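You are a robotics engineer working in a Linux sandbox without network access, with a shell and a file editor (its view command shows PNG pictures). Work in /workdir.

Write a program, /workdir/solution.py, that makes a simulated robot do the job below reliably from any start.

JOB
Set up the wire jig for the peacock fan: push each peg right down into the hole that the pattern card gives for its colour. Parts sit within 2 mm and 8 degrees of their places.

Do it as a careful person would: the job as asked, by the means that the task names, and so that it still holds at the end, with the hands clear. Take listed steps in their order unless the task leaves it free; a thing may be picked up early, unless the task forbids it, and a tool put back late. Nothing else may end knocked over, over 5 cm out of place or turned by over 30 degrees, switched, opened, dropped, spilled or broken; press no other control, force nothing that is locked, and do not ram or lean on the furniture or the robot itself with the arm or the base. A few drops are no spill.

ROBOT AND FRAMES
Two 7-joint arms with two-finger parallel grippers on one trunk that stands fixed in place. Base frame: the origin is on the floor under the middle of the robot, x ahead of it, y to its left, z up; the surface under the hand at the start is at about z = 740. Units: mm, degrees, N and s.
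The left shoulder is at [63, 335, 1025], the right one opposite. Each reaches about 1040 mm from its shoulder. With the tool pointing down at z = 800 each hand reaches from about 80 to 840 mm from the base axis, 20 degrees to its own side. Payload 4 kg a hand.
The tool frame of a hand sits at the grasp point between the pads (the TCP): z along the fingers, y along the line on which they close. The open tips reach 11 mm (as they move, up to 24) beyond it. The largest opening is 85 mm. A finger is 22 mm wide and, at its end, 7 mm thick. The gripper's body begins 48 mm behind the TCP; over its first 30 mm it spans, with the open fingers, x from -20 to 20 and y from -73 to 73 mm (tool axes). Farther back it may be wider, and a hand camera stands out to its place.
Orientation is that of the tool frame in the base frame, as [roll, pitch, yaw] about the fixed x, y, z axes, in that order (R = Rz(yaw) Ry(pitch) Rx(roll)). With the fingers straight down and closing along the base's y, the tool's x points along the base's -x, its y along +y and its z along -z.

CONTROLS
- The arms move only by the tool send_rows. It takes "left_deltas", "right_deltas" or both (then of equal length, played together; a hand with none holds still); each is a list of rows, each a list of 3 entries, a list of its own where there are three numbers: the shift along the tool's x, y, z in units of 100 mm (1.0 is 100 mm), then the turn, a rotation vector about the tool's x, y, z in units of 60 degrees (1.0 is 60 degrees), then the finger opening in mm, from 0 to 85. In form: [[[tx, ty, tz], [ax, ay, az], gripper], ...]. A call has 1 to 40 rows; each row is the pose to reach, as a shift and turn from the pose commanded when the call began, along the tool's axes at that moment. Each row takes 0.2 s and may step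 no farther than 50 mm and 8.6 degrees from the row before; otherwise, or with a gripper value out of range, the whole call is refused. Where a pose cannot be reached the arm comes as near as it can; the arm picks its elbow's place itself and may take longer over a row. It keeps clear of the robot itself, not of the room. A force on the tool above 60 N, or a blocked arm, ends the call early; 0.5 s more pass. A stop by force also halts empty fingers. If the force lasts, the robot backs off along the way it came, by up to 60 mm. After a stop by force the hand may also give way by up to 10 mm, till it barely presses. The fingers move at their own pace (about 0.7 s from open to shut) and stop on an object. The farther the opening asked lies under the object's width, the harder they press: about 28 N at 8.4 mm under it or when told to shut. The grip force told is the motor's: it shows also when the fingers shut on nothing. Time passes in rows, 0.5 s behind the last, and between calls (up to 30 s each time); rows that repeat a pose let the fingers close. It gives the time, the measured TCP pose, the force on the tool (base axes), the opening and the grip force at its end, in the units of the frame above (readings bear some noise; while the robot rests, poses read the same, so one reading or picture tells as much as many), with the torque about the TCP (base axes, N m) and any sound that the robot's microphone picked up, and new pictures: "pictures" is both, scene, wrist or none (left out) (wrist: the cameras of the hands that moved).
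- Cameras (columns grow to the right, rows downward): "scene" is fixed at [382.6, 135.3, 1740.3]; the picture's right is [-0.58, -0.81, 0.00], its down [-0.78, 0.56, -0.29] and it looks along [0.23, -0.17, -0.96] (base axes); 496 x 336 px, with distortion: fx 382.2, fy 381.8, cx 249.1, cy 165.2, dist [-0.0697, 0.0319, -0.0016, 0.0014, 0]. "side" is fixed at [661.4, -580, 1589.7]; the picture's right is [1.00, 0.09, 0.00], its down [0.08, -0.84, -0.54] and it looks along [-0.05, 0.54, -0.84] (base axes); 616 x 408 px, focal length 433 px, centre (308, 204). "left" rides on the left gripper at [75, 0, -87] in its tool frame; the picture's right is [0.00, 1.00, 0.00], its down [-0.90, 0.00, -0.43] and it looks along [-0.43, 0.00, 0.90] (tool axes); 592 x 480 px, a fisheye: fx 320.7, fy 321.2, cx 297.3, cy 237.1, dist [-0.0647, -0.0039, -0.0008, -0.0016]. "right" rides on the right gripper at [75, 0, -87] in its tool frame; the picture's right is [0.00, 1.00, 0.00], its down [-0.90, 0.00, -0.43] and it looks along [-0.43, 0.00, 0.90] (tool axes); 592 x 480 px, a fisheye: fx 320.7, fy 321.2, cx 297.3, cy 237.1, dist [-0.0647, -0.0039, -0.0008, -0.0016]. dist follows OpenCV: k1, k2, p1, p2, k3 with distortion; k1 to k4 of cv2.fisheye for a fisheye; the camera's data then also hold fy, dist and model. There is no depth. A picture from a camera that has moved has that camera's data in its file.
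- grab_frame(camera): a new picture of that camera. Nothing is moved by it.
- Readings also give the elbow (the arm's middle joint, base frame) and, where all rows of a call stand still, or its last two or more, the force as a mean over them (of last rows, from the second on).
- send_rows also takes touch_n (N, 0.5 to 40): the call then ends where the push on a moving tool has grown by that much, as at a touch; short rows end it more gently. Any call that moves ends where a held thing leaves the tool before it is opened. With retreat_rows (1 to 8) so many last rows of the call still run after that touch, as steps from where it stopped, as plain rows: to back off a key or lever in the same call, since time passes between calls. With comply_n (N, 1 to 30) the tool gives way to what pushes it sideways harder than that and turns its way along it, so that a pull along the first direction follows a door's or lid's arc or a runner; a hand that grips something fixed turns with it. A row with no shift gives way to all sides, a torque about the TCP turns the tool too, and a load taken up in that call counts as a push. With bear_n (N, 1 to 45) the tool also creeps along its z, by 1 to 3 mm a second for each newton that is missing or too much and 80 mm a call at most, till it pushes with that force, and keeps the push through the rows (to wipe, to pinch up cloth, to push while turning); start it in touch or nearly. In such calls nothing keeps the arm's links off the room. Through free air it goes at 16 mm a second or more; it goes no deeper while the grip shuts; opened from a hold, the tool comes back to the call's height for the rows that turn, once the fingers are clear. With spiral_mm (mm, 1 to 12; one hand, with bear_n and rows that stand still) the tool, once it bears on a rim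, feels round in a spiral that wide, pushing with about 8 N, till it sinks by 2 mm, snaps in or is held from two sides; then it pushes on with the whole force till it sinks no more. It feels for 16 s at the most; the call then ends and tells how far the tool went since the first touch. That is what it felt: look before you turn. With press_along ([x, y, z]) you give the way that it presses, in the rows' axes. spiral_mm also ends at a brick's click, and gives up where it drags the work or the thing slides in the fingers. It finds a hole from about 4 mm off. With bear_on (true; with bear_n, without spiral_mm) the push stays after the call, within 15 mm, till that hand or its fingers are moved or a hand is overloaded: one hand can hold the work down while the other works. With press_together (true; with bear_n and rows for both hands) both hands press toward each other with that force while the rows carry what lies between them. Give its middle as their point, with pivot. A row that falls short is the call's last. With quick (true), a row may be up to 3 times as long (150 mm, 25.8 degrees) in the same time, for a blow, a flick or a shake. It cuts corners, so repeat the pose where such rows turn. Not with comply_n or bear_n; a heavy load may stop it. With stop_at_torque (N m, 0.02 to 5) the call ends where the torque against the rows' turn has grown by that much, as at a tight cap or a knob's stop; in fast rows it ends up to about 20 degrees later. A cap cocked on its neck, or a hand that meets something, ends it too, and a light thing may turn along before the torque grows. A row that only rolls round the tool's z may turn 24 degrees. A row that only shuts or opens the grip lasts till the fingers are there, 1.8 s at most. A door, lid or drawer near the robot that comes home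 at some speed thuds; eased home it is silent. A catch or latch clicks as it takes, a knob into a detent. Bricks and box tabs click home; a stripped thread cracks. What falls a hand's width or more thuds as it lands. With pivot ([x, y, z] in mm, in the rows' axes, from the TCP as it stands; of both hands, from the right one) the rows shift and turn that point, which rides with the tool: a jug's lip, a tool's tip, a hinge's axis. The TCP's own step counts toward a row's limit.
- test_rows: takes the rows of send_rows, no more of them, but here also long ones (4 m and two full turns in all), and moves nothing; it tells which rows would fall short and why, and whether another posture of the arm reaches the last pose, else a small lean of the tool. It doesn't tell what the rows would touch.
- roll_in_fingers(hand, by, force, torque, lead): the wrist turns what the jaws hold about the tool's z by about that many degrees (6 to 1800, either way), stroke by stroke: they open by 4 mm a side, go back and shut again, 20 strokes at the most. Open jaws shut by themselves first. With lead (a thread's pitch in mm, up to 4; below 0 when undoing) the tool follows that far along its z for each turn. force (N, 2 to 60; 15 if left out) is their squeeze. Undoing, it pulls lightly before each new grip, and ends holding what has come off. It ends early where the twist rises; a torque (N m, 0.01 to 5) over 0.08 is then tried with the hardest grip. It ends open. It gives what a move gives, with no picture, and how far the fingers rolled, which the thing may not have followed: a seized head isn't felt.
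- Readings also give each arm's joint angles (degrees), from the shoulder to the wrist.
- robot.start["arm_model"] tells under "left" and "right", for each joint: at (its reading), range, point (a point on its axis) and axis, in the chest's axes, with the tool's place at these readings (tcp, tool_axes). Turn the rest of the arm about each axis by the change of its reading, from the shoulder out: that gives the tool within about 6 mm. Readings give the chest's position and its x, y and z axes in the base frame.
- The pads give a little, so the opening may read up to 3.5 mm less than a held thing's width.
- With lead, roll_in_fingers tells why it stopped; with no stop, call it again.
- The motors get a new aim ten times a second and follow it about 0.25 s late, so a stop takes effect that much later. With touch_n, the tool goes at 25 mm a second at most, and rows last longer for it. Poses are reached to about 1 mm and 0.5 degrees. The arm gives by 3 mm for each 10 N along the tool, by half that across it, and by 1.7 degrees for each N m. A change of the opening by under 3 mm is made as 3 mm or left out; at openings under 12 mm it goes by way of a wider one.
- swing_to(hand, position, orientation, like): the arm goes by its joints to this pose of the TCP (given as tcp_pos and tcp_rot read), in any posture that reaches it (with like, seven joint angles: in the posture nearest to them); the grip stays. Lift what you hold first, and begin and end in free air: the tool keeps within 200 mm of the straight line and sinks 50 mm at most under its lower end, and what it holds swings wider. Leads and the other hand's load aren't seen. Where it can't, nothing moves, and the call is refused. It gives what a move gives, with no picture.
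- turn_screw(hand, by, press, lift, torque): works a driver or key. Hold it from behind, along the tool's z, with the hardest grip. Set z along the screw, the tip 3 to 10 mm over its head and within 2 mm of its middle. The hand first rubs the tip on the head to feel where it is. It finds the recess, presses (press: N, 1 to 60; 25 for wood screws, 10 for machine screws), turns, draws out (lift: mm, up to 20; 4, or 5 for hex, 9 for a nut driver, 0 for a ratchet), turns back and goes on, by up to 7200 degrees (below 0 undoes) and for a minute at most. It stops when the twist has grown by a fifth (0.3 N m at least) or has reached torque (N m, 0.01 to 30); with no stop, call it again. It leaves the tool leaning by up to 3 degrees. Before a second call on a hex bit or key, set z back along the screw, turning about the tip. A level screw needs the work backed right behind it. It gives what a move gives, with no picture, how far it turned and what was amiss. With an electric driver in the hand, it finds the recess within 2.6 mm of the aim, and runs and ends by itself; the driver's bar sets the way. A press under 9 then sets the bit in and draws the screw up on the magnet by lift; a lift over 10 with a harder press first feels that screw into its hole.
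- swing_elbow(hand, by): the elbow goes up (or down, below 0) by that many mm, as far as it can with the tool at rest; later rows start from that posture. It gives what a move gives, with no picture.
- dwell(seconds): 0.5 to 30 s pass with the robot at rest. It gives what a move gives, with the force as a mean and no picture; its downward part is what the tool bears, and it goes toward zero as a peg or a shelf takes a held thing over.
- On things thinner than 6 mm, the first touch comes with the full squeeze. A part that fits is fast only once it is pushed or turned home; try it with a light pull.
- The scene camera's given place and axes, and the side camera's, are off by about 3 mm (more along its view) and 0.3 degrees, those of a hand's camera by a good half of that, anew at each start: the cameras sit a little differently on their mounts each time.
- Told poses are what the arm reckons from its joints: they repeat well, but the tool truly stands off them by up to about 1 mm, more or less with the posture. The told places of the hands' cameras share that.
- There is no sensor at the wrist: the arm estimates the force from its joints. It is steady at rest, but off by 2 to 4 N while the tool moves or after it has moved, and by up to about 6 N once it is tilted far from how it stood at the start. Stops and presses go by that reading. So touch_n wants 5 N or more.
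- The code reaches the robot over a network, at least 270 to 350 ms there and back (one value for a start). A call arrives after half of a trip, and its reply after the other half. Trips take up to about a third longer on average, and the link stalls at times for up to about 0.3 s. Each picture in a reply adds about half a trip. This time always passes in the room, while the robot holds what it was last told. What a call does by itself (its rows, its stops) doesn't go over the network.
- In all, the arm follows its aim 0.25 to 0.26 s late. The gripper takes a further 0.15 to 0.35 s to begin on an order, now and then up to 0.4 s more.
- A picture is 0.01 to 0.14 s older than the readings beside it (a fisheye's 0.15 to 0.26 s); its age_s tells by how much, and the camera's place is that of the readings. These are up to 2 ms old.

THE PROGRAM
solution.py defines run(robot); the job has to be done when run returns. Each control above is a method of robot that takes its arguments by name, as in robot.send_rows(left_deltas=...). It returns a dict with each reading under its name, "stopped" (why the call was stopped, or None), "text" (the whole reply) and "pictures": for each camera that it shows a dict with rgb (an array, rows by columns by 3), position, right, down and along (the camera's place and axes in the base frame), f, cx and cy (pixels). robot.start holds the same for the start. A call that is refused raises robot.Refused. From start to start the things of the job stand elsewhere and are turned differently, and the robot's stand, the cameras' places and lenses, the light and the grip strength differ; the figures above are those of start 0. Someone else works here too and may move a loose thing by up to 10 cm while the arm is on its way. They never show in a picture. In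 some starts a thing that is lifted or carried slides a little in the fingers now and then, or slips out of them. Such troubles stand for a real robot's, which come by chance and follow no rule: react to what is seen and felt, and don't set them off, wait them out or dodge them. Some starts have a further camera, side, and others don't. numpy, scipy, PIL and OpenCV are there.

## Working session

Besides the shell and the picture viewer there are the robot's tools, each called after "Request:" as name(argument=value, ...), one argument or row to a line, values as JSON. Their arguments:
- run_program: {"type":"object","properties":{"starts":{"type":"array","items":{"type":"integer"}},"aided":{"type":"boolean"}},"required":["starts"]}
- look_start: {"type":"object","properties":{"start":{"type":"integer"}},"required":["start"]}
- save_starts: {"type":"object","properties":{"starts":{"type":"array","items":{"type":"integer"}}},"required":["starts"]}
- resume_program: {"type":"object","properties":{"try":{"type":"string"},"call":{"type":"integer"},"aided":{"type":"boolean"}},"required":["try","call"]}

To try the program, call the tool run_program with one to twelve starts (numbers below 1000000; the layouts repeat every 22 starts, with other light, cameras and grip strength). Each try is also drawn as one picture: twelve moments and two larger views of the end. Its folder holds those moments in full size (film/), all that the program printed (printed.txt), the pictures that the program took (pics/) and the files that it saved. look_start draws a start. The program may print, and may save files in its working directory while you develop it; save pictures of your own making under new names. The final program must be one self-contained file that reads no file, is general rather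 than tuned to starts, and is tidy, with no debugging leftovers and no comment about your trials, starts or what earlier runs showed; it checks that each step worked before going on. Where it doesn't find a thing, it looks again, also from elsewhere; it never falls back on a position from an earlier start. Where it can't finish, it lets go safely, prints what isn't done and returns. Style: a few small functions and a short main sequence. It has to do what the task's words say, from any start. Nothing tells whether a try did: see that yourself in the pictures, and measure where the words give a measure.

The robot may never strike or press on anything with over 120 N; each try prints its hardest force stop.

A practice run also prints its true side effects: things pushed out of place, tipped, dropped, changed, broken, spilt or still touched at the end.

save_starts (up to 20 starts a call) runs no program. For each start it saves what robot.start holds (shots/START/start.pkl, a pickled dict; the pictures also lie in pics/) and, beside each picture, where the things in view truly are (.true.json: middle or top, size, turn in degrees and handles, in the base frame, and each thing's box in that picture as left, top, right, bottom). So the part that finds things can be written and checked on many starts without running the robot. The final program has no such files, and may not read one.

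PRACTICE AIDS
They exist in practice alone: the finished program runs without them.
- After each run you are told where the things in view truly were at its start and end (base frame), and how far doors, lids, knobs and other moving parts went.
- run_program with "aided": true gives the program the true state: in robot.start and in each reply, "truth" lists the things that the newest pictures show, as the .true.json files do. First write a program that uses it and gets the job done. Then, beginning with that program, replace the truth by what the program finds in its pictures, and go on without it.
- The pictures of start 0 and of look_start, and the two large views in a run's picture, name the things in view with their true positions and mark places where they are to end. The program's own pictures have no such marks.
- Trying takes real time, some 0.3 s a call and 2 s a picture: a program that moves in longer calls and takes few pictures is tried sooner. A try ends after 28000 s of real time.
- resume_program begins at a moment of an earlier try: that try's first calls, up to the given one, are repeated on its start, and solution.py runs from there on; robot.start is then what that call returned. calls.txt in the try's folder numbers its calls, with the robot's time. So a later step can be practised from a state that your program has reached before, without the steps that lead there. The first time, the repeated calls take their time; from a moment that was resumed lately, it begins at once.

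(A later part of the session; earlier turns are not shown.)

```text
truly, at the start (base frame, mm): wire jig middle [635.0, -15.0, 747.0], turned -90.0 degrees; jig peg middle [632.0, 216.0, 762.0], turned 95.0 degrees; jig peg middle [573.0, 263.0, 762.0], turned 95.0 degrees; jig peg middle [692.0, 169.0, 762.0], turned 95.0 degrees; jig peg middle [635.0, -317.0, 762.0], turned 90.0 degrees; jig peg middle [580.0, -265.0, 762.0], turned 90.0 degrees; jig peg middle [582.0, 159.0, 762.0], turned 95.0 degrees; jig peg middle [682.0, 273.0, 762.0], turned 95.0 degrees; jig peg middle [687.0, -150.0, 751.0], turned 179.0 degrees; jig peg middle [635.0, -265.0, 762.0], turned 90.0 degrees; jig peg middle [509.0, -298.0, 751.0], turned -34.0 degrees; jig peg middle [687.0, 221.0, 762.0], turned 95.0 degrees; jig peg middle [650.0, 325.0, 749.0], turned 6.0 degrees; jig peg middle [580.0, -213.0, 762.0], turned 90.0 degrees; jig peg middle [739.0, -382.0, 748.0], turned -152.0 degrees; peg block middle [635.0, -265.0, 748.0], turned -90.0 degrees
truly, at the end (base frame, mm): wire jig middle [635.0, -15.0, 747.0], turned -90.0 degrees; jig peg middle [632.0, 216.0, 762.0], turned 95.0 degrees; jig peg middle [573.0, 263.0, 762.0], turned 95.0 degrees; jig peg middle [692.0, 169.0, 762.0], turned 95.0 degrees; jig peg middle [635.0, -317.0, 762.0], turned 90.0 degrees; jig peg middle [580.0, -265.0, 762.0], turned 90.0 degrees; jig peg middle [582.0, 159.0, 762.0], turned 95.0 degrees; jig peg middle [682.0, 273.0, 762.0], turned 95.0 degrees; jig peg middle [687.0, -150.0, 751.0], turned 179.0 degrees; jig peg middle [635.0, -265.0, 762.0], turned 90.0 degrees; jig peg middle [509.0, -298.0, 751.0], turned -34.0 degrees; jig peg middle [687.0, 221.0, 762.0], turned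 95.0 degrees; jig peg middle [650.0, 325.0, 749.0], turned 6.0 degrees; jig peg middle [580.0, -213.0, 762.0], turned 90.0 degrees; jig peg middle [739.0, -382.0, 748.0], turned -152.0 degrees; peg block middle [635.0, -265.0, 748.0], turned -90.0 degrees
.7, 0.6] mF=None w=85.2 gf=0.0 j=[2, 26, -3, 100, 8, 23, -11] stop=None []
shot 10 right over
 right t=51.7 real=3.0 at=[ 593.8 -141.8  946.8] err=[-1.   0.3  0.6] [ 0.1 -0.2  0.1] F=[0.9, -0.8, 1.5] mF=None w=85.2 gf=0.0 j=[18, 24, -4, 105, 12, 22, -16] stop=None []
shot 11 right over
 right t=54.0 real=2.7 at=[634.6 -16.1 904.5] err=[ 0.7 -0.5  0.1] [-0.   0.1 -0.3] F=[-0.1, -0.5, 1.1] mF=None w=85.2 gf=0.0 j=[26, 51, -7, 54, 6, 70, -3] stop=None []
shot 12 right jig
 right t=56.7 real=4.1 at=[582.2  -5.2 864.2] err=[ 0.7 -0.4  0.7] [-0.3 -0.2  0.2] F=[0.9, -1.2, 1.0] mF=None w=85.2 gf=0.0 j=[52, 42, 18, 87, 11, 37, -59] stop=None []
shot 13 right jig
 right t=59.5 real=2.9 at=[561.2 -55.4 827.3] err=[-1.   0.3 -0.7] [ 0.3 -0.1  0.2] F=[0.4, 0.3, 1.0] mF=None w=85.2 gf=0.0 j=[48, 42, 28, 126, 28, -34, -35] stop=None []
shot 14 right jig
 right t=63.4 real=2.8 at=[616.  -65.9 863.7] err=[ 0.3 -0.   0.2] [-0.1  0.1 -0.1] F=[0.0, -0.5, 1.1] mF=None w=85.2 gf=0.1 j=[-18, 64, -71, 85, 56, 51, 12] stop=None []
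shot 15 right jig
 right t=67.4 real=3.1 at=[ 613.3 -171.6  848. ] err=[0.2 0.3 1.1] [ 0.3  0.1 -0.2] F=[0.2, 0.7, 1.3] mF=None w=44.0 gf=0.0 j=[34, 41, 26, 128, 20, -40, -27] stop=None []
shot 16 right far
 right t=70.0 real=2.1 at=[ 638.6 -159.1  830.6] err=[ 0.  -0.7  0.1] [-0.  -0.1  0. ] F=[0.3, -0.1, 0.4] mF=None w=44.0 gf=0.2 j=[5, 41, -17, 99, 36, 19, -31] stop=None []
shot 17 right near
 right t=72.8 real=2.0 at=[ 499.3 -256.6  840.7] err=[67.1 47.8 -6.2] [ 3.7 -8.3 -0.2] F=[0.8, 0.7, 0.1] mF=None w=44.0 gf=0.1 j=[14, 31, 4, 145, 1, -38, -3] stop=None ['right hand out of reach, approached as far as the arm can: row 5 (row 5: joint 4 at its end (1 is at the shoulder); short by 11.0 mm and 1.0 degrees)']
shot 18 right far
 right t=74.8 real=1.0 at=[ 460.  -300.7  830.5] err=[ 0.6 -0.2  0. ] [0.4 0.1 0. ] F=[0.3, -1.2, 0.4] mF=None w=44.0 gf=0.0 j=[4, 24, 0, 138, 7, -7, -6] stop=None []
shot 19 right near
 right t=77.4 real=2.1 at=[ 662.  -376.9  843.4] err=[-0.1 -0.2 -0.5] [-0.  -0.2  0. ] F=[-0.1, -0.3, 0.5] mF=None w=44.0 gf=0.0 j=[-2, 41, 4, 122, 5, -33, -6] stop=None []
shot 20 right far
 right t=79.7 real=1.6 at=[ 689.7 -380.2  828.4] err=[ 0.3 -0.3  0.9] [-0.3  0.   0. ] F=[0.2, -0.5, -0.4] mF=None w=44.0 gf=0.1 j=[-7, 42, -4, 94, 8, 19, -6] stop=None []
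shot 21 right near
 right t=82.7 real=2.1 at=[ 428.8 -335.3  949.5] err=[-1.2 -0.3 -0.5] [0.  0.2 0. ] F=[0.4, -1.3, 0.9] mF=None w=44.0 gf=0.1 j=[-10, 15, -10, 109, 3, 56, -2] stop=None []

start 7: the program ran to its end; ended at 97 s after 56 calls; force stops 0; side effects: none; picture: runs/007_start7/film.png
truly, at the start (base frame, mm): wire jig middle [685.0, -15.0, 747.0], turned -90.0 degrees; jig peg middle [690.0, 214.0, 762.0], turned 96.0 degrees; jig peg middle [584.0, 275.0, 747.0], turned 97.0 degrees; jig peg middle [750.0, 167.0, 762.0], turned 96.0 degrees; jig peg middle [685.0, -317.0, 762.0], turned 90.0 degrees; jig peg middle [630.0, -265.0, 762.0], turned 90.0 degrees; jig peg middle [640.0, 157.0, 762.0], turned 96.0 degrees; jig peg middle [799.0, 254.0, 751.0], turned -85.0 degrees; jig peg middle [791.0, -221.0, 751.0], turned -91.0 degrees; jig peg middle [685.0, -265.0, 762.0], turned 90.0 degrees; jig peg middle [630.0, -317.0, 762.0], turned 90.0 degrees; jig peg middle [745.0, 219.0, 762.0], turned 96.0 degrees; jig peg middle [678.0, 321.0, 756.0], turned -96.0 degrees; jig peg middle [593.0, -187.0, 756.0], turned 22.0 degrees; jig peg middle [785.0, -386.0, 749.0], turned 1.0 degrees; peg block middle [685.0, -265.0, 748.0], turned -90.0 degrees
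truly, at the end (base frame, mm): wire jig middle [685.0, -15.0, 747.0], turned -90.0 degrees; jig peg middle [690.0, 214.0, 762.0], turned 96.0 degrees; jig peg middle [584.0, 275.0, 747.0], turned 97.0 degrees; jig peg middle [750.0, 167.0, 762.0], turned 96.0 degrees; jig peg middle [685.0, -317.0, 762.0], turned 90.0 degrees; jig peg middle [630.0, -265.0, 762.0], turned 90.0 degrees; jig peg middle [640.0, 157.0, 762.0], turned 96.0 degrees; jig peg middle [799.0, 254.0, 751.0], turned -85.0 degrees; jig peg middle [791.0, -221.0, 751.0], turned -91.0 degrees; jig peg middle [685.0, -265.0, 762.0], turned 90.0 degrees; jig peg middle [630.0, -317.0, 762.0], turned 90.0 degrees; jig peg middle [745.0, 219.0, 762.0], turned 96.0 degrees; jig peg middle [678.0, 321.0, 756.0], turned -96.0 degrees; jig peg middle [593.0, -187.0, 756.0], turned 22.0 degrees; jig peg middle [785.0, -386.0, 749.0], turned 1.0 degrees; small basket middle [593.0, -540.0, 770.0], turned -90.0 degrees
e []
shot 13 right over
 right t=59.7 real=1.6 at=[ 653.6 -299.6  945.8] err=[ 0.4  0.4 -0.4] [-0.2  0.3  0.3] F=[-0.2, -1.2, 0.9] mF=None w=85.2 gf=0.0 j=[1, 26, -4, 100, 8, 23, -11] stop=None []
shot 14 right over
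 right t=62.0 real=1.5 at=[ 593.2 -142.7  946.3] err=[-1.6 -0.6  0.1] [ 0.1 -0.1 -0.2] F=[0.9, -1.7, 0.6] mF=None w=85.2 gf=0.0 j=[18, 23, -4, 105, 13, 22, -17] stop=None []
shot 15 right over
 right t=65.2 real=2.0 at=[684.6 -15.8 905.5] err=[ 0.7 -0.2  1.1] [0.1 0.2 0.3] F=[0.4, -0.4, 0.6] mF=None w=85.2 gf=0.0 j=[24, 59, -10, 37, 9, 79, -2] stop=None []
shot 16 right jig
 right t=68.5 real=2.4 at=[632.5  -3.3 862.6] err=[ 0.6 -0.3 -0.9] [-0.  -0.1 -0.2] F=[1.5, -0.8, 1.2] mF=None w=85.2 gf=0.0 j=[45, 47, 13, 76, 15, 42, -60] stop=None []
shot 17 right jig
 right t=71.2 real=1.7 at=[610.2 -53.1 828.7] err=[-0.6  0.1  0.7] [ 0.2  0.1 -0.3] F=[0.0, -0.2, 1.0] mF=None w=85.2 gf=0.1 j=[44, 44, 26, 117, 30, -28, -38] stop=None []
shot 18 right jig
 right t=74.8 real=2.4 at=[664.1 -65.4 863.3] err=[ 0.2 -0.2 -0.2] [ 0.2 -0.2  0.4] F=[1.1, -0.4, -0.7] mF=None w=85.2 gf=0.2 j=[-15, 70, -77, 74, 61, 60, 15] stop=None []
shot 19 right jig
 right t=78.6 real=2.8 at=[ 714.4 -232.1  846. ] err=[-0.4  0.8 -0.9] [-0.1  0.1  0.1] F=[0.7, 0.8, 1.1] mF=None w=44.5 gf=0.0 j=[-30, 67, -65, 110, 135, 50, -99] stop=None []
shot 20 right far
 right t=81.0 real=1.7 at=[ 742.1 -225.8  830.8] err=[ 0.4 -0.2  0.3] [-0.1  0.   0.1] F=[0.1, -1.3, 1.6] mF=None w=44.5 gf=0.0 j=[-20, 66, -65, 79, 79, 54, -48] stop=None []
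shot 21 right near
 right t=83.8 real=2.0 at=[ 517.5 -207.5  851.4] err=[-1.2  0.2 -0.5] [-0.1  0.4 -0.1] F=[0.8, -0.3, 0.6] mF=None w=44.5 gf=0.0 j=[-29, 64, -69, 145, 144, 74, -119] stop=None []
shot 22 right far
 right t=86.1 real=1.8 at=[ 545.6 -194.4  835.5] err=[1.2 0.6 0. ] [-0.2 -0.2  0.2] F=[0.1, -0.4, 0.8] mF=None w=44.5 gf=0.1 j=[-27, 54, -69, 117, 91, 48, -77] stop=None []
shot 23 right near
 right t=89.6 real=2.5 at=[ 708.1 -379.5  845.7] err=[-0.   1.1  0.8] [ 0.6  0.1 -0.3] F=[0.0, -0.5, 0.5] mF=None w=44.5 gf=0.0 j=[-43, 66, -64, 112, 136, 50, -101] stop=None []
shot 24 right far
 right t=92.9 real=2.1 at=[ 735.  -385.4  827.9] err=[-0.4 -1.5 -0.6] [-0.2  0.2  0. ] F=[0.6, -0.7, 1.1] mF=None w=44.5 gf=0.1 j=[-35, 64, -63, 82, 79, 52, -50] stop=None []
shot 25 right near
 right t=96.7 real=2.7 at=[ 431.1 -334.3  951.7] err=[1.1 0.7 1.7] [-0.2 -0.3 -0.1] F=[1.2, -0.4, 0.1] mF=None w=44.5 gf=0.0 j=[-52, 43, -85, 106, 44, 75, -46] stop=None []

start 8: the program ran to its end; ended at 103 s after 60 calls; force stops 0; side effects: none; picture: runs/007_start8/film.png
truly, at the start (base frame, mm): wire jig middle [697.0, 47.0, 747.0], turned 104.0 degrees; jig peg middle [695.0, 287.0, 762.0], turned 86.0 degrees; jig peg middle [591.0, 344.0, 747.0], turned 87.0 degrees; jig peg middle [746.0, 231.0, 762.0], turned 86.0 degrees; jig peg middle [703.0, -305.0, 756.0], turned 32.0 degrees; jig peg middle [630.0, -215.0, 762.0], turned 90.0 degrees; jig peg middle [636.0, 239.0, 762.0], turned 86.0 degrees; jig peg middle [754.0, 334.0, 762.0], turned 86.0 degrees; jig peg middle [799.0, -150.0, 751.0], turned 91.0 degrees; jig peg middle [685.0, -215.0, 762.0], turned 90.0 degrees; jig peg middle [554.0, -290.0, 751.0], turned -88.0 degrees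; jig peg middle [750.0, 282.0, 762.0], turned 86.0 degrees; jig peg middle [703.0, 392.0, 748.0], turned 3.0 degrees; jig peg middle [631.0, -124.0, 756.0], turned -126.0 degrees; jig peg middle [792.0, -236.0, 748.0], turned -90.0 degrees; peg block middle [685.0, -215.0, 748.0], turned -90.0 degrees
truly, at the end (base frame, mm): wire jig middle [697.0, 47.0, 747.0], turned 104.0 degrees; jig peg middle [695.0, 287.0, 762.0], turned 86.0 degrees; jig peg middle [591.0, 344.0, 747.0], turned 87.0 degrees; jig peg middle [746.0, 231.0, 762.0], turned 86.0 degrees; jig peg middle [703.0, -305.0, 756.0], turned 32.0 degrees; jig peg middle [630.0, -215.0, 762.0], turned 90.0 degrees; jig peg middle [636.0, 239.0, 762.0], turned 86.0 degrees; jig peg middle [754.0, 334.0, 762.0], turned 86.0 degrees; jig peg middle [799.0, -150.0, 751.0], turned 91.0 degrees; jig peg middle [685.0, -215.0, 762.0], turned 90.0 degrees; jig peg middle [554.0, -290.0, 751.0], turned -88.0 degrees; jig peg middle [750.0, 282.0, 762.0], turned 86.0 degrees; jig peg middle [703.0, 392.0, 748.0], turned 3.0 degrees; jig peg middle [631.0, -124.0, 756.0], turned -126.0 degrees; jig peg middle [792.0, -236.0, 748.0], turned -90.0 degrees; small basket middle [593.0, -490.0, 770.0], turned -90.0 degrees
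j=[42, 45, 17, 109, 29, -20, -35] stop=None []
shot 16 right jig
 right t=69.7 real=2.7 at=[679.4  -4.6 863.1] err=[ 0.1 -0.1 -0.4] [0.1 0.  0.1] F=[0.0, -3.0, 1.0] mF=None w=85.3 gf=0.0 j=[-5, 67, -64, 63, 47, 57, 25] stop=None []
shot 17 right jig
 right t=73.7 real=5.0 at=[ 626.  -309.4  851.6] err=[ 0.  -0.8 -0.3] [-0.5  0.   0.4] F=[1.0, -3.5, 1.5] mF=None w=44.0 gf=0.1 j=[12, 38, 14, 129, 12, -38, -15] stop=None []
shot 18 right far
 right t=76.3 real=2.9 at=[ 653.6 -306.   835.6] err=[0.2 0.4 0.1] [ 0.1  0.  -0.3] F=[-0.7, -1.7, 1.1] mF=None w=44.0 gf=0.0 j=[-4, 39, -10, 101, 23, 16, -20] stop=None []
shot 19 right near
 right t=79.4 real=2.0 at=[ 723.2 -169.9  846.7] err=[-1.  -1.1 -0.2] [ 0.1 -0.3  0.1] F=[0.2, -3.8, 1.1] mF=None w=44.0 gf=0.1 j=[21, 45, 12, 107, 18, -23, -22] stop=None []
shot 20 right far
 right t=81.8 real=1.7 at=[ 750.4 -156.6  830.6] err=[0.2 0.6 0.1] [-0.1  0.1 -0.3] F=[-1.6, -1.5, 1.2] mF=None w=44.0 gf=0.0 j=[8, 51, -13, 74, 20, 31, -14] stop=None []
shot 21 right near
 right t=85.7 real=5.1 at=[ 519.2 -276.8  844. ] err=[42.  20.2 -2.9] [ 1.5 -3.8  0.2] F=[-0.6, -3.1, 1.6] mF=None w=44.0 gf=0.1 j=[-6, 36, -17, 145, -9, -47, 13] stop=None ['right hand out of reach, approached as far as the arm can: row 7 (row 7: joint 4 at its end (1 is at the shoulder); short by 9.0 mm and 1.0 degrees)']
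shot 22 right far
 right t=88.2 real=2.0 at=[ 505.1 -292.1  830.3] err=[ 0.6  0.6 -0.2] [-0.1  0.3  0.2] F=[-0.6, -1.6, 0.7] mF=None w=44.0 gf=0.0 j=[2, 27, -3, 130, -22, -2, 23] stop=None []
shot 23 right near
 right t=91.2 real=2.2 at=[ 559.1 -151.9  850.9] err=[ 0.4 -1.1 -1. ] [ 0.1 -0.3 -0.3] F=[0.9, -4.0, 2.0] mF=None w=44.0 gf=0.1 j=[4, 39, -20, 135, -12, -43, 18] stop=None []
shot 24 right far
 right t=93.7 real=1.5 at=[ 583.1 -133.4  836. ] err=[-0.1  0.9  0.5] [-0.2  0.   0.4] F=[1.0, -1.9, 0.4] mF=None w=44.0 gf=0.1 j=[27, 35, 9, 109, -27, 13, 25] stop=None []
shot 25 right near
 right t=96.3 real=1.7 at=[ 716.1 -247.8  844.6] err=[ 0.5 -1.4  0.7] [-0.   0.2 -0.1] F=[0.8, -5.0, 2.1] mF=None w=44.0 gf=0.0 j=[-6, 46, -18, 111, -17, -27, 25] stop=None []
shot 26 right far
 right t=99.0 real=1.4 at=[ 742.1 -238.7  827. ] err=[-0.5  1.3 -0.5] [ 0.5 -0.2 -0.1] F=[0.1, -2.6, 2.4] mF=None w=44.0 gf=0.1 j=[16, 49, 15, 81, -24, 28, 19] stop=None []
shot 27 right near
 right t=102.4 real=2.1 at=[ 428.4 -333.9  948.6] err=[-1.6  1.1 -1.4] [-0.1  0.3  0.1] F=[-0.5, -0.8, 2.7] mF=None w=44.0 gf=0.0 j=[20, 15, 26, 110, -8, 57, 9] stop=None []

start 9: the program ran to its end; ended at 96 s after 57 calls; force stops 0; side effects: none; picture: runs/007_start9/film.png
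truly, at the start (base frame, mm): wire jig middle [685.0, -15.0, 747.0], turned -90.0 degrees; jig peg middle [691.0, 220.0, 762.0], turned 95.0 degrees; jig peg middle [627.0, 325.0, 756.0], turned 158.0 degrees; jig peg middle [750.0, 172.0, 762.0], turned 95.0 degrees; jig peg middle [691.0, -354.0, 756.0], turned 145.0 degrees; jig peg middle [630.0, -265.0, 762.0], turned 90.0 degrees; jig peg middle [640.0, 163.0, 762.0], turned 95.0 degrees; jig peg middle [741.0, 276.0, 762.0], turned 95.0 degrees; jig peg middle [805.0, -210.0, 751.0], turned 84.0 degrees; jig peg middle [685.0, -265.0, 762.0], turned 90.0 degrees; jig peg middle [592.0, -292.0, 756.0], turned 174.0 degrees; jig peg middle [746.0, 224.0, 762.0], turned 95.0 degrees; jig peg middle [686.0, 271.0, 762.0], turned 95.0 degrees; jig peg middle [578.0, -197.0, 748.0], turned -90.0 degrees; jig peg middle [783.0, -309.0, 748.0], turned 97.0 degrees; peg block middle [685.0, -265.0, 748.0], turned -90.0 degrees
truly, at the end (base frame, mm): wire jig middle [685.0, -15.0, 747.0], turned -90.0 degrees; jig peg middle [691.0, 220.0, 762.0], turned 95.0 degrees; jig peg middle [627.0, 325.0, 756.0], turned 158.0 degrees; jig peg middle [750.0, 172.0, 762.0], turned 95.0 degrees; jig peg middle [691.0, -354.0, 756.0], turned 145.0 degrees; jig peg middle [630.0, -265.0, 762.0], turned 90.0 degrees; jig peg middle [640.0, 163.0, 762.0], turned 95.0 degrees; jig peg middle [741.0, 276.0, 762.0], turned 95.0 degrees; jig peg middle [805.0, -210.0, 751.0], turned 84.0 degrees; jig peg middle [685.0, -265.0, 762.0], turned 90.0 degrees; jig peg middle [592.0, -292.0, 756.0], turned 174.0 degrees; jig peg middle [746.0, 224.0, 762.0], turned 95.0 degrees; jig peg middle [686.0, 271.0, 762.0], turned 95.0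 degrees; jig peg middle [578.0, -197.0, 748.0], turned -90.0 degrees; jig peg middle [783.0, -309.0, 748.0], turned 97.0 degrees; small basket middle [593.0, -540.0, 770.0], turned -90.0 degrees
3  0.2 -0.1] F=[-1.5, 1.3, 0.5] mF=None w=85.2 gf=0.1 j=[-15, 70, -76, 74, 60, 58, 15] stop=None []
shot 15 right jig
 right t=69.0 real=3.4 at=[ 612.8 -352.2  853.7] err=[-1.1 -0.5  1.8] [ 0.1  0.  -0.3] F=[-3.0, 1.6, 0.3] mF=None w=43.9 gf=0.0 j=[13, 38, 21, 132, 15, -40, -20] stop=None []
shot 16 right far
 right t=71.3 real=1.6 at=[ 641.4 -352.4  834.7] err=[ 0.1  0.7 -0.8] [-0.1  0.1  0. ] F=[-2.1, -0.8, 0.3] mF=None w=43.9 gf=0.1 j=[-12, 38, -14, 104, 32, 16, -28] stop=None []
shot 17 right near
 right t=74.1 real=2.0 at=[ 728.4 -224.1  846.1] err=[-0.6 -1.3 -0.8] [-0.3 -0.3  0.2] F=[-1.8, 1.0, 1.6] mF=None w=43.9 gf=0.0 j=[21, 45, 18, 108, 23, -25, -30] stop=None []
shot 18 right far
 right t=76.4 real=1.3 at=[ 756.2 -213.8  831.2] err=[0.5 1.1 0.7] [-0.1  0.4 -0.1] F=[-2.6, -1.2, 1.3] mF=None w=43.9 gf=0.0 j=[0, 51, -18, 76, 27, 30, -19] stop=None []
shot 19 right near
 right t=80.0 real=2.4 at=[ 531.4 -292.4  851.1] err=[16.2  5.8 -0.8] [ 0.2 -1.8  0.4] F=[-1.8, 0.0, 1.3] mF=None w=43.9 gf=0.0 j=[6, 34, 3, 145, 4, -48, -3] stop=None ['right hand out of reach, approached as far as the arm can: row 7 (row 7: joint 4 at its end (1 is at the shoulder); short by 17.0 mm and 2.0 degrees)']
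shot 20 right far
 right t=83.0 real=1.8 at=[ 542.  -294.8  836. ] err=[-0.4 -0.4  0.5] [ 0.4  0.1 -0.3] F=[-1.4, -0.3, 0.5] mF=None w=43.9 gf=0.0 j=[3, 29, -1, 123, 6, 3, -5] stop=None []
shot 21 right near
 right t=85.3 real=1.6 at=[ 509.9 -230.3  842.8] err=[  6.4 -13.3  -1.1] [-1.8 -4.4 -0.3] F=[-2.1, 1.2, 0.1] mF=None w=43.9 gf=0.0 j=[8, 34, -5, 145, -2, -45, 4] stop=None ['right hand out of reach, approached as far as the arm can: row 4 (row 4: joint 4 at its end (1 is at the shoulder); short by 15.0 mm and 5.0 degrees)']
shot 22 right far
 right t=87.4 real=1.3 at=[ 529.5 -204.4  827.2] err=[ 0.2  0.3 -0.3] [0.1 0.  0.4] F=[-2.6, -1.0, 2.0] mF=None w=43.9 gf=0.1 j=[14, 30, -1, 123, -5, 2, 6] stop=None []
shot 23 right near
 right t=89.9 real=1.9 at=[ 705.8 -313.1  843.9] err=[-0.2 -1.3  0. ] [-0.3 -0.1  0. ] F=[-2.6, 1.4, -0.3] mF=None w=43.9 gf=0.1 j=[-1, 43, -4, 114, -2, -27, 4] stop=None []
shot 24 right far
 right t=92.1 real=1.5 at=[ 733.8 -309.2  828.3] err=[0.4 0.9 0.8] [-0.1 -0.1  0.1] F=[-2.4, 0.2, 0.9] mF=None w=43.9 gf=0.0 j=[3, 46, 2, 84, -4, 24, 4] stop=None []
shot 25 right near
 right t=95.9 real=2.6 at=[ 430.3 -335.4  949. ] err=[ 0.3 -0.4 -1. ] [ 0.3  0.2 -0.2] F=[-1.4, 0.2, -0.6] mF=None w=43.9 gf=0.1 j=[4, 15, 6, 109, -2, 56, 3] stop=None []

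start 10: the program ran to its end; ended at 103 s after 60 calls; force stops 0; side effects: none; picture: runs/007_start10/film.png
truly, at the start (base frame, mm): wire jig middle [635.0, -65.0, 747.0], turned -90.0 degrees; jig peg middle [621.0, 171.0, 762.0], turned 90.0 degrees; jig peg middle [547.0, 274.0, 756.0], turned 123.0 degrees; jig peg middle [676.0, 119.0, 762.0], turned 90.0 degrees; jig peg middle [624.0, -414.0, 747.0], turned -176.0 degrees; jig peg middle [541.0, -295.0, 756.0], turned 87.0 degrees; jig peg middle [566.0, 119.0, 762.0], turned 90.0 degrees; jig peg middle [723.0, 253.0, 756.0], turned -165.0 degrees; jig peg middle [690.0, -263.0, 762.0], turned 90.0 degrees; jig peg middle [635.0, -315.0, 762.0], turned 90.0 degrees; jig peg middle [580.0, -367.0, 762.0], turned 90.0 degrees; jig peg middle [676.0, 171.0, 762.0], turned 90.0 degrees; jig peg middle [651.0, 272.0, 756.0], turned 46.0 degrees; jig peg middle [563.0, -226.0, 756.0], turned 144.0 degrees; jig peg middle [727.0, -373.0, 756.0], turned -29.0 degrees; peg block middle [621.0, 171.0, 748.0], turned -90.0 degrees
truly, at the end (base frame, mm): wire jig middle [635.0, -65.0, 747.0], turned -90.0 degrees; jig peg middle [621.0, 171.0, 762.0], turned 90.0 degrees; jig peg middle [547.0, 274.0, 756.0], turned 123.0 degrees; jig peg middle [676.0, 119.0, 762.0], turned 90.0 degrees; jig peg middle [624.0, -414.0, 747.0], turned -176.0 degrees; jig peg middle [541.0, -295.0, 756.0], turned 87.0 degrees; jig peg middle [566.0, 119.0, 762.0], turned 90.0 degrees; jig peg middle [723.0, 253.0, 756.0], turned -165.0 degrees; jig peg middle [690.0, -263.0, 762.0], turned 90.0 degrees; jig peg middle [635.0, -315.0, 762.0], turned 90.0 degrees; jig peg middle [580.0, -367.0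, 762.0], turned 90.0 degrees; jig peg middle [676.0, 171.0, 762.0], turned 90.0 degrees; jig peg middle [651.0, 272.0, 756.0], turned 46.0 degrees; jig peg middle [563.0, -226.0, 756.0], turned 144.0 degrees; jig peg middle [727.0, -373.0, 756.0], turned -29.0 degrees; teal t-shirt middle [577.0, 481.0, 766.0], its own corners (two of the hem, then the upper outer ends) [[554.0, 536.0, 746.0], [601.0, 510.0, 742.0], [543.0, 471.0, 741.0], [723.0, 482.0, 747.0]], the middle of its top edge [615.0, 441.0, 742.0], 20% lying open
w=85.2 gf=0.0 j=[50, 40, 19, 92, 13, 34, -62] stop=None []
shot 17 right jig
 right t=70.2 real=2.0 at=[ 558.8 -100.7  827.3] err=[-0.8 -0.1 -0.7] [ 0.1 -0.1 -0.3] F=[-1.1, -0.4, 1.1] mF=None w=85.2 gf=0.1 j=[49, 43, 34, 130, 29, -38, -38] stop=None []
shot 18 right jig
 right t=73.5 real=2.5 at=[ 613.4 -114.9  863.1] err=[ 1.2 -0.5 -0.4] [ 0.1 -0.2  0.2] F=[-1.6, 1.1, 0.4] mF=None w=85.2 gf=0.1 j=[28, 42, 29, 91, 125, -50, -86] stop=None []
shot 19 right jig
 right t=78.0 real=3.1 at=[ 546.9 -401.3  842.5] err=[-0.8  2.  -0.4] [ 0.1  0.3 -0.2] F=[-1.8, 1.3, 1.4] mF=None w=44.5 gf=0.0 j=[20, 44, 40, 144, 23, -57, -32] stop=None []
shot 20 right far
 right t=81.2 real=2.3 at=[ 574.3 -411.2  827. ] err=[-0.3 -1.3  0.5] [-0.2 -0.1  0.1] F=[-1.6, 1.0, -0.5] mF=None w=44.5 gf=0.0 j=[-31, 37, -30, 115, 73, 18, -67] stop=None []
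shot 21 right near
 right t=85.2 real=3.3 at=[ 498.4 -334.5  844. ] err=[ 34.2 -33.1  -7.9] [-4.2 -7.9  0.1] F=[-0.5, 0.6, 0.4] mF=None w=44.5 gf=0.1 j=[-44, 51, -63, 145, 137, 57, -123] stop=None ['right hand out of reach, approached as far as the arm can: row 3 (row 3: joint 4 at its end (1 is at the shoulder); short by 9.0 mm and 2.0 degrees)']
shot 22 right far
 right t=88.2 real=2.3 at=[ 490.8 -298.6  835.6] err=[-0.6 -1.1  0.1] [0.  0.1 0.4] F=[-1.6, 0.5, -0.2] mF=None w=44.5 gf=0.0 j=[-34, 36, -52, 131, 98, 28, -92] stop=None []
shot 23 right near
 right t=90.4 real=1.4 at=[ 488.7 -260.9  846.4] err=[  1.  -18.5  -5.5] [-2.5 -8.4 -0.1] F=[-2.2, 0.6, 0.0] mF=None w=44.5 gf=0.1 j=[-34, 50, -64, 145, 135, 56, -124] stop=None ['right hand out of reach, approached as far as the arm can: row 3 (row 3: joint 4 at its end (1 is at the shoulder); short by 5.0 mm and 2.0 degrees)']
shot 24 right far
 right t=92.7 real=1.5 at=[ 513.9 -231.8  836.1] err=[-0.1  0.5  0.6] [ 0.1 -0.1 -0.1] F=[-1.5, 0.7, 0.3] mF=None w=44.5 gf=0.1 j=[-25, 40, -53, 125, 91, 32, -84] stop=None []
shot 25 right near
 right t=95.9 real=2.0 at=[ 649.8 -369.   850.6] err=[-0.2 -0.4 -1.3] [0.1 0.  0.3] F=[-1.9, 0.9, 0.0] mF=None w=44.5 gf=0.0 j=[-43, 59, -60, 123, 141, 52, -114] stop=None []
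shot 26 right far
 right t=99.4 real=2.3 at=[ 678.3 -372.   835.9] err=[ 0.9 -0.7  0.4] [-0.   0.  -0.4] F=[-2.0, 2.2, 0.5] mF=None w=44.5 gf=0.1 j=[-36, 56, -57, 95, 77, 44, -57] stop=None []
shot 27 right near
 right t=102.4 real=2.0 at=[ 430.3 -335.   950.8] err=[0.3 0.  0.8] [-0.2  0.2  0.3] F=[-0.3, 0.5, 0.4] mF=None w=44.5 gf=0.1 j=[-52, 39, -81, 107, 41, 71, -42] stop=None []

start 11: the program ran to its end; ended at 90 s after 52 calls; force stops 0; side effects: none; picture: runs/007_start11/film.png
truly, at the start (base frame, mm): wire jig middle [617.0, 23.0, 747.0], turned -153.0 degrees; jig peg middle [648.0, 300.0, 762.0], turned 94.0 degrees; jig peg middle [589.0, 348.0, 762.0], turned 94.0 degrees; jig peg middle [707.0, 253.0, 762.0], turned 94.0 degrees; jig peg middle [651.0, -304.0, 756.0], turned -75.0 degrees; jig peg middle [580.0, -215.0, 762.0], turned 90.0 degrees; jig peg middle [597.0, 245.0, 762.0], turned 94.0 degrees; jig peg middle [761.0, 352.0, 751.0], turned 145.0 degrees; jig peg middle [690.0, -163.0, 762.0], turned 90.0 degrees; jig peg middle [635.0, -215.0, 762.0], turned 90.0 degrees; jig peg middle [574.0, -344.0, 751.0], turned -180.0 degrees; jig peg middle [703.0, 305.0, 762.0], turned 94.0 degrees; jig peg middle [644.0, 352.0, 762.0], turned 94.0 degrees; jig peg middle [537.0, -186.0, 748.0], turned 92.0 degrees; jig peg middle [692.0, -334.0, 748.0], turned 172.0 degrees; peg block middle [648.0, 300.0, 748.0], turned -86.0 degrees
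truly, at the end (base frame, mm): wire jig middle [617.0, 23.0, 747.0], turned -153.0 degrees; jig peg middle [648.0, 300.0, 762.0], turned 94.0 degrees; jig peg middle [589.0, 348.0, 762.0], turned 94.0 degrees; jig peg middle [707.0, 253.0, 762.0], turned 94.0 degrees; jig peg middle [651.0, -304.0, 756.0], turned -75.0 degrees; jig peg middle [580.0, -215.0, 762.0], turned 90.0 degrees; jig peg middle [597.0, 245.0, 762.0], turned 94.0 degrees; jig peg middle [761.0, 352.0, 751.0], turned 145.0 degrees; jig peg middle [690.0, -163.0, 762.0], turned 90.0 degrees; jig peg middle [635.0, -215.0, 762.0], turned 90.0 degrees; jig peg middle [574.0, -344.0, 751.0], turned -180.0 degrees; jig peg middle [703.0, 305.0, 762.0], turned 94.0 degrees; jig peg middle [644.0, 352.0, 762.0], turned 94.0 degrees; jig peg middle [537.0, -186.0, 748.0], turned 92.0 degrees; jig peg middle [692.0, -334.0, 748.0], turned 172.0 degrees; small basket middle [543.0, -490.0, 770.0], turned -90.0 degrees
 0. ] F=[2.3, 3.2, 1.6] mF=None w=85.2 gf=0.1 j=[54, 42, 15, 86, 15, 37, -62] stop=None []
shot 13 right jig
 right t=59.2 real=3.0 at=[547.  -23.1 828.2] err=[ 0.1 -0.8  0.2] [-0.1  0.   0. ] F=[-0.7, 3.8, 1.1] mF=None w=85.2 gf=0.0 j=[54, 43, 31, 125, 30, -34, -38] stop=None []
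shot 14 right jig
 right t=62.6 real=3.3 at=[601.2 -29.7 863.1] err=[ 0.2 -0.7 -0.4] [ 0.  -0.1  0.1] F=[-0.2, 4.1, 2.0] mF=None w=85.2 gf=0.0 j=[33, 44, 24, 86, 128, -50, -91] stop=None []
shot 15 right jig
 right t=66.3 real=4.4 at=[ 574.3 -308.   851.4] err=[ 0.3  0.1 -0.5] [-0.3  0.2  0.3] F=[0.0, 3.7, 1.1] mF=None w=44.4 gf=0.0 j=[30, 42, 39, 140, 24, -51, -33] stop=None []
shot 16 right far
 right t=69.4 real=2.4 at=[ 601.4 -305.   836. ] err=[0.  0.6 0.5] [ 0.1 -0.3  0. ] F=[-0.9, 3.1, 0.6] mF=None w=44.4 gf=0.0 j=[-16, 37, -27, 111, 59, 18, -53] stop=None []
shot 17 right near
 right t=73.5 real=3.8 at=[ 520.6 -334.1  843.6] err=[23.7  8.5 -3.3] [ 1.  -5.8  0. ] F=[1.5, 1.7, 2.0] mF=None w=44.4 gf=0.0 j=[20, 35, 29, 145, 21, -44, -24] stop=None ['right hand out of reach, approached as far as the arm can: row 4 (row 4: joint 4 at its end (1 is at the shoulder); short by 26.0 mm and 6.0 degrees)']
shot 18 right far
 right t=76.5 real=2.4 at=[ 523.7 -342.7  829.9] err=[-0.6  0.8 -0.6] [-0.1  0.3 -0.1] F=[0.8, 2.2, 0.6] mF=None w=44.4 gf=0.0 j=[-2, 28, 0, 127, 45, -1, -44] stop=None []
shot 19 right near
 right t=79.8 real=3.3 at=[ 490.3 -267.4  838.6] err=[ 26.8 -58.3  -5.3] [ -8.1 -10.9   0.1] F=[-0.4, 1.5, 1.3] mF=None w=44.4 gf=0.0 j=[16, 30, 12, 145, 13, -34, -12] stop=None ['right hand out of reach, approached as far as the arm can: row 3 (row 3: joint 4 at its end (1 is at the shoulder); short by 5.0 mm and 1.0 degrees)']
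shot 20 right far
 right t=81.8 real=2.7 at=[ 488.4 -194.4  828. ] err=[-0.3  0.5  0.5] [0.  0.  0.1] F=[0.7, 3.0, 0.5] mF=None w=44.4 gf=0.1 j=[18, 28, 1, 129, 16, -2, -16] stop=None []
shot 21 right near
 right t=84.5 real=4.3 at=[ 615.2 -335.3  844. ] err=[ 0.3 -1.2  0.1] [-0.2 -0.2 -0.1] F=[-0.5, 3.3, -1.4] mF=None w=44.4 gf=0.1 j=[10, 39, 15, 132, 11, -40, -15] stop=None []
shot 22 right far
 right t=86.8 real=2.5 at=[ 642.3 -334.1  828.5] err=[-0.  -0.1  1. ] [-0.1  0.2  0.1] F=[0.7, 3.7, 1.0] mF=None w=44.4 gf=0.0 j=[-6, 38, -9, 104, 21, 13, -18] stop=None []
shot 23 right near
 right t=89.6 real=1.9 at=[ 429.  -335.   948.8] err=[-1.   0.  -1.2] [0.1 0.4 0.1] F=[2.6, 2.2, 0.7] mF=None w=44.4 gf=0.1 j=[-18, 16, -21, 108, 7, 56, -6] stop=None []

start 12: the program ran to its end; ended at 85 s after 52 calls; force stops 0; side effects: none; picture: runs/007_start12/film.png
truly, at the start (base frame, mm): wire jig middle [658.0, 28.0, 747.0], turned -79.0 degrees; jig peg middle [675.0, 276.0, 762.0], turned 93.0 degrees; jig peg middle [617.0, 325.0, 762.0], turned 93.0 degrees; jig peg middle [740.0, 164.0, 747.0], turned -174.0 degrees; jig peg middle [685.0, -267.0, 762.0], turned 90.0 degrees; jig peg middle [630.0, -215.0, 762.0], turned 90.0 degrees; jig peg middle [623.0, 221.0, 762.0], turned 93.0 degrees; jig peg middle [730.0, 391.0, 751.0], turned 4.0 degrees; jig peg middle [740.0, -163.0, 762.0], turned 90.0 degrees; jig peg middle [685.0, -215.0, 762.0], turned 90.0 degrees; jig peg middle [630.0, -267.0, 762.0], turned 90.0 degrees; jig peg middle [730.0, 279.0, 762.0], turned 93.0 degrees; jig peg middle [653.0, 376.0, 756.0], turned -156.0 degrees; jig peg middle [587.0, -141.0, 748.0], turned 81.0 degrees; jig peg middle [756.0, -306.0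, 756.0], turned 70.0 degrees; peg block middle [675.0, 276.0, 748.0], turned -87.0 degrees
truly, at the end (base frame, mm): wire jig middle [658.0, 28.0, 747.0], turned -79.0 degrees; jig peg middle [675.0, 276.0, 762.0], turned 93.0 degrees; jig peg middle [617.0, 325.0, 762.0], turned 93.0 degrees; jig peg middle [740.0, 164.0, 747.0], turned -174.0 degrees; jig peg middle [685.0, -267.0, 762.0], turned 90.0 degrees; jig peg middle [630.0, -215.0, 762.0], turned 90.0 degrees; jig peg middle [623.0, 221.0, 762.0], turned 93.0 degrees; jig peg middle [730.0, 391.0, 751.0], turned 4.0 degrees; jig peg middle [740.0, -163.0, 762.0], turned 90.0 degrees; jig peg middle [685.0, -215.0, 762.0], turned 90.0 degrees; jig peg middle [630.0, -267.0, 762.0], turned 90.0 degrees; jig peg middle [730.0, 279.0, 762.0], turned 93.0 degrees; jig peg middle [653.0, 376.0, 756.0], turned -156.0 degrees; jig peg middle [587.0, -141.0, 748.0], turned 81.0 degrees; jig peg middle [756.0, -306.0, 756.0], turned 70.0 degrees; small basket middle [593.0, -490.0, 770.0], turned -90.0 degrees
.9 gf=0.1 j=[-4, 34, 2, 111, -14, 10, 15] stop=None []
shot 12 left near
 left t=52.8 real=1.4 at=[429.2 333.6 950. ] err=[-0.8 -1.4  0. ] [0.3 0.2 0.5] F=[1.1, 1.1, -1.4] mF=None w=44.9 gf=0.1 j=[9, 14, 12, 109, -3, 57, 4] stop=None []
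 right t=54.6 real=1.2 at=[ 532.8 -328.8  945.7] err=[-0.4  1.2 -0.5] [ 0.3 -0.2  0. ] F=[-1.9, 1.3, 0.1] mF=None w=85.2 gf=0.1 j=[-4, 13, -5, 121, 4, 16, -4] stop=None []
shot 13 right over
 right t=56.8 real=1.5 at=[ 653.8 -300.7  945.9] err=[ 0.6 -0.7 -0.3] [ 0.3  0.2 -0.2] F=[-0.9, 0.6, -0.7] mF=None w=85.2 gf=0.1 j=[3, 26, -1, 100, 7, 23, -9] stop=None []
shot 14 right over
 right t=59.1 real=1.7 at=[ 594.7 -141.3  947.5] err=[-0.1  0.8  1.3] [-0.3  0.   0. ] F=[-1.1, 0.0, 0.6] mF=None w=85.2 gf=0.0 j=[20, 23, -2, 105, 11, 22, -15] stop=None []
shot 15 right over
 right t=61.6 real=1.6 at=[657.7  26.4 904.1] err=[ 0.7 -1.  -0.3] [-0.1 -0.3  0. ] F=[-1.9, 0.9, 0.1] mF=None w=85.2 gf=0.1 j=[28, 59, -11, 38, 10, 79, -3] stop=None []
shot 16 right jig
 right t=64.2 real=2.5 at=[604.8  37.1 863.7] err=[0.6 0.9 0.2] [0.  0.2 0.5] F=[0.0, 1.7, 1.1] mF=None w=85.2 gf=0.1 j=[50, 46, 13, 78, 15, 41, -61] stop=None []
shot 17 right jig
 right t=66.7 real=2.0 at=[586.4 -15.9 827.9] err=[-0.4 -0.5 -0.1] [ 0.5 -0.1 -0.5] F=[-0.7, 1.4, 1.0] mF=None w=85.2 gf=0.0 j=[50, 44, 28, 118, 32, -29, -40] stop=None []
shot 18 right jig
 right t=70.5 real=3.2 at=[640.6 -23.8 863.6] err=[-0.  -0.2  0.1] [-0.4  0.1  0.4] F=[-0.8, 2.1, -0.5] mF=None w=85.2 gf=0.1 j=[-11, 66, -70, 75, 54, 55, 17] stop=None []
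shot 19 right jig
 right t=74.7 real=3.0 at=[ 514.1 -168.6  844.2] err=[-0.6 -0.8  0.3] [ 0.2  0.1 -0.4] F=[2.3, 2.1, -0.6] mF=None w=44.5 gf=0.0 j=[29, 38, 14, 145, 9, -53, -10] stop=None []
shot 20 right far
 right t=77.2 real=1.8 at=[ 540.1 -150.6  826.8] err=[ 0.9  0.7 -0.7] [-0.1 -0.1  0.2] F=[-0.6, -0.2, -1.7] mF=None w=44.5 gf=0.1 j=[17, 32, -4, 118, 22, 5, -21] stop=None []
shot 21 right near
 right t=79.8 real=1.9 at=[ 678.1 -309.   852. ] err=[-0.9  0.2  0.1] [ 0.2  0.  -0.2] F=[1.0, 1.9, 0.2] mF=None w=44.5 gf=0.2 j=[12, 41, 15, 120, 15, -31, -19] stop=None []
shot 22 right far
 right t=82.1 real=1.6 at=[ 707.6 -306.8  836.2] err=[1.2 0.4 0.7] [0.2 0.  0.1] F=[-1.2, 2.0, 0.2] mF=None w=44.5 gf=0.1 j=[-6, 44, -14, 90, 23, 23, -18] stop=None []
shot 23 right near
 right t=85.1 real=2.1 at=[ 428.3 -333.7  948.7] err=[-1.7  1.3 -1.3] [-0.2  0.3  0.2] F=[0.5, 0.5, -0.4] mF=None w=44.5 gf=0.0 j=[-19, 16, -23, 109, 7, 56, -7] stop=None []
```

```bash
cd /workdir; ls runs
```

```text
003_start2
004_start0
005_start0
006_start0
007_start1
007_start10
007_start11
007_start12
007_start2
007_start3
007_start4
007_start5
007_start6
007_start7
007_start8
007_start9
```

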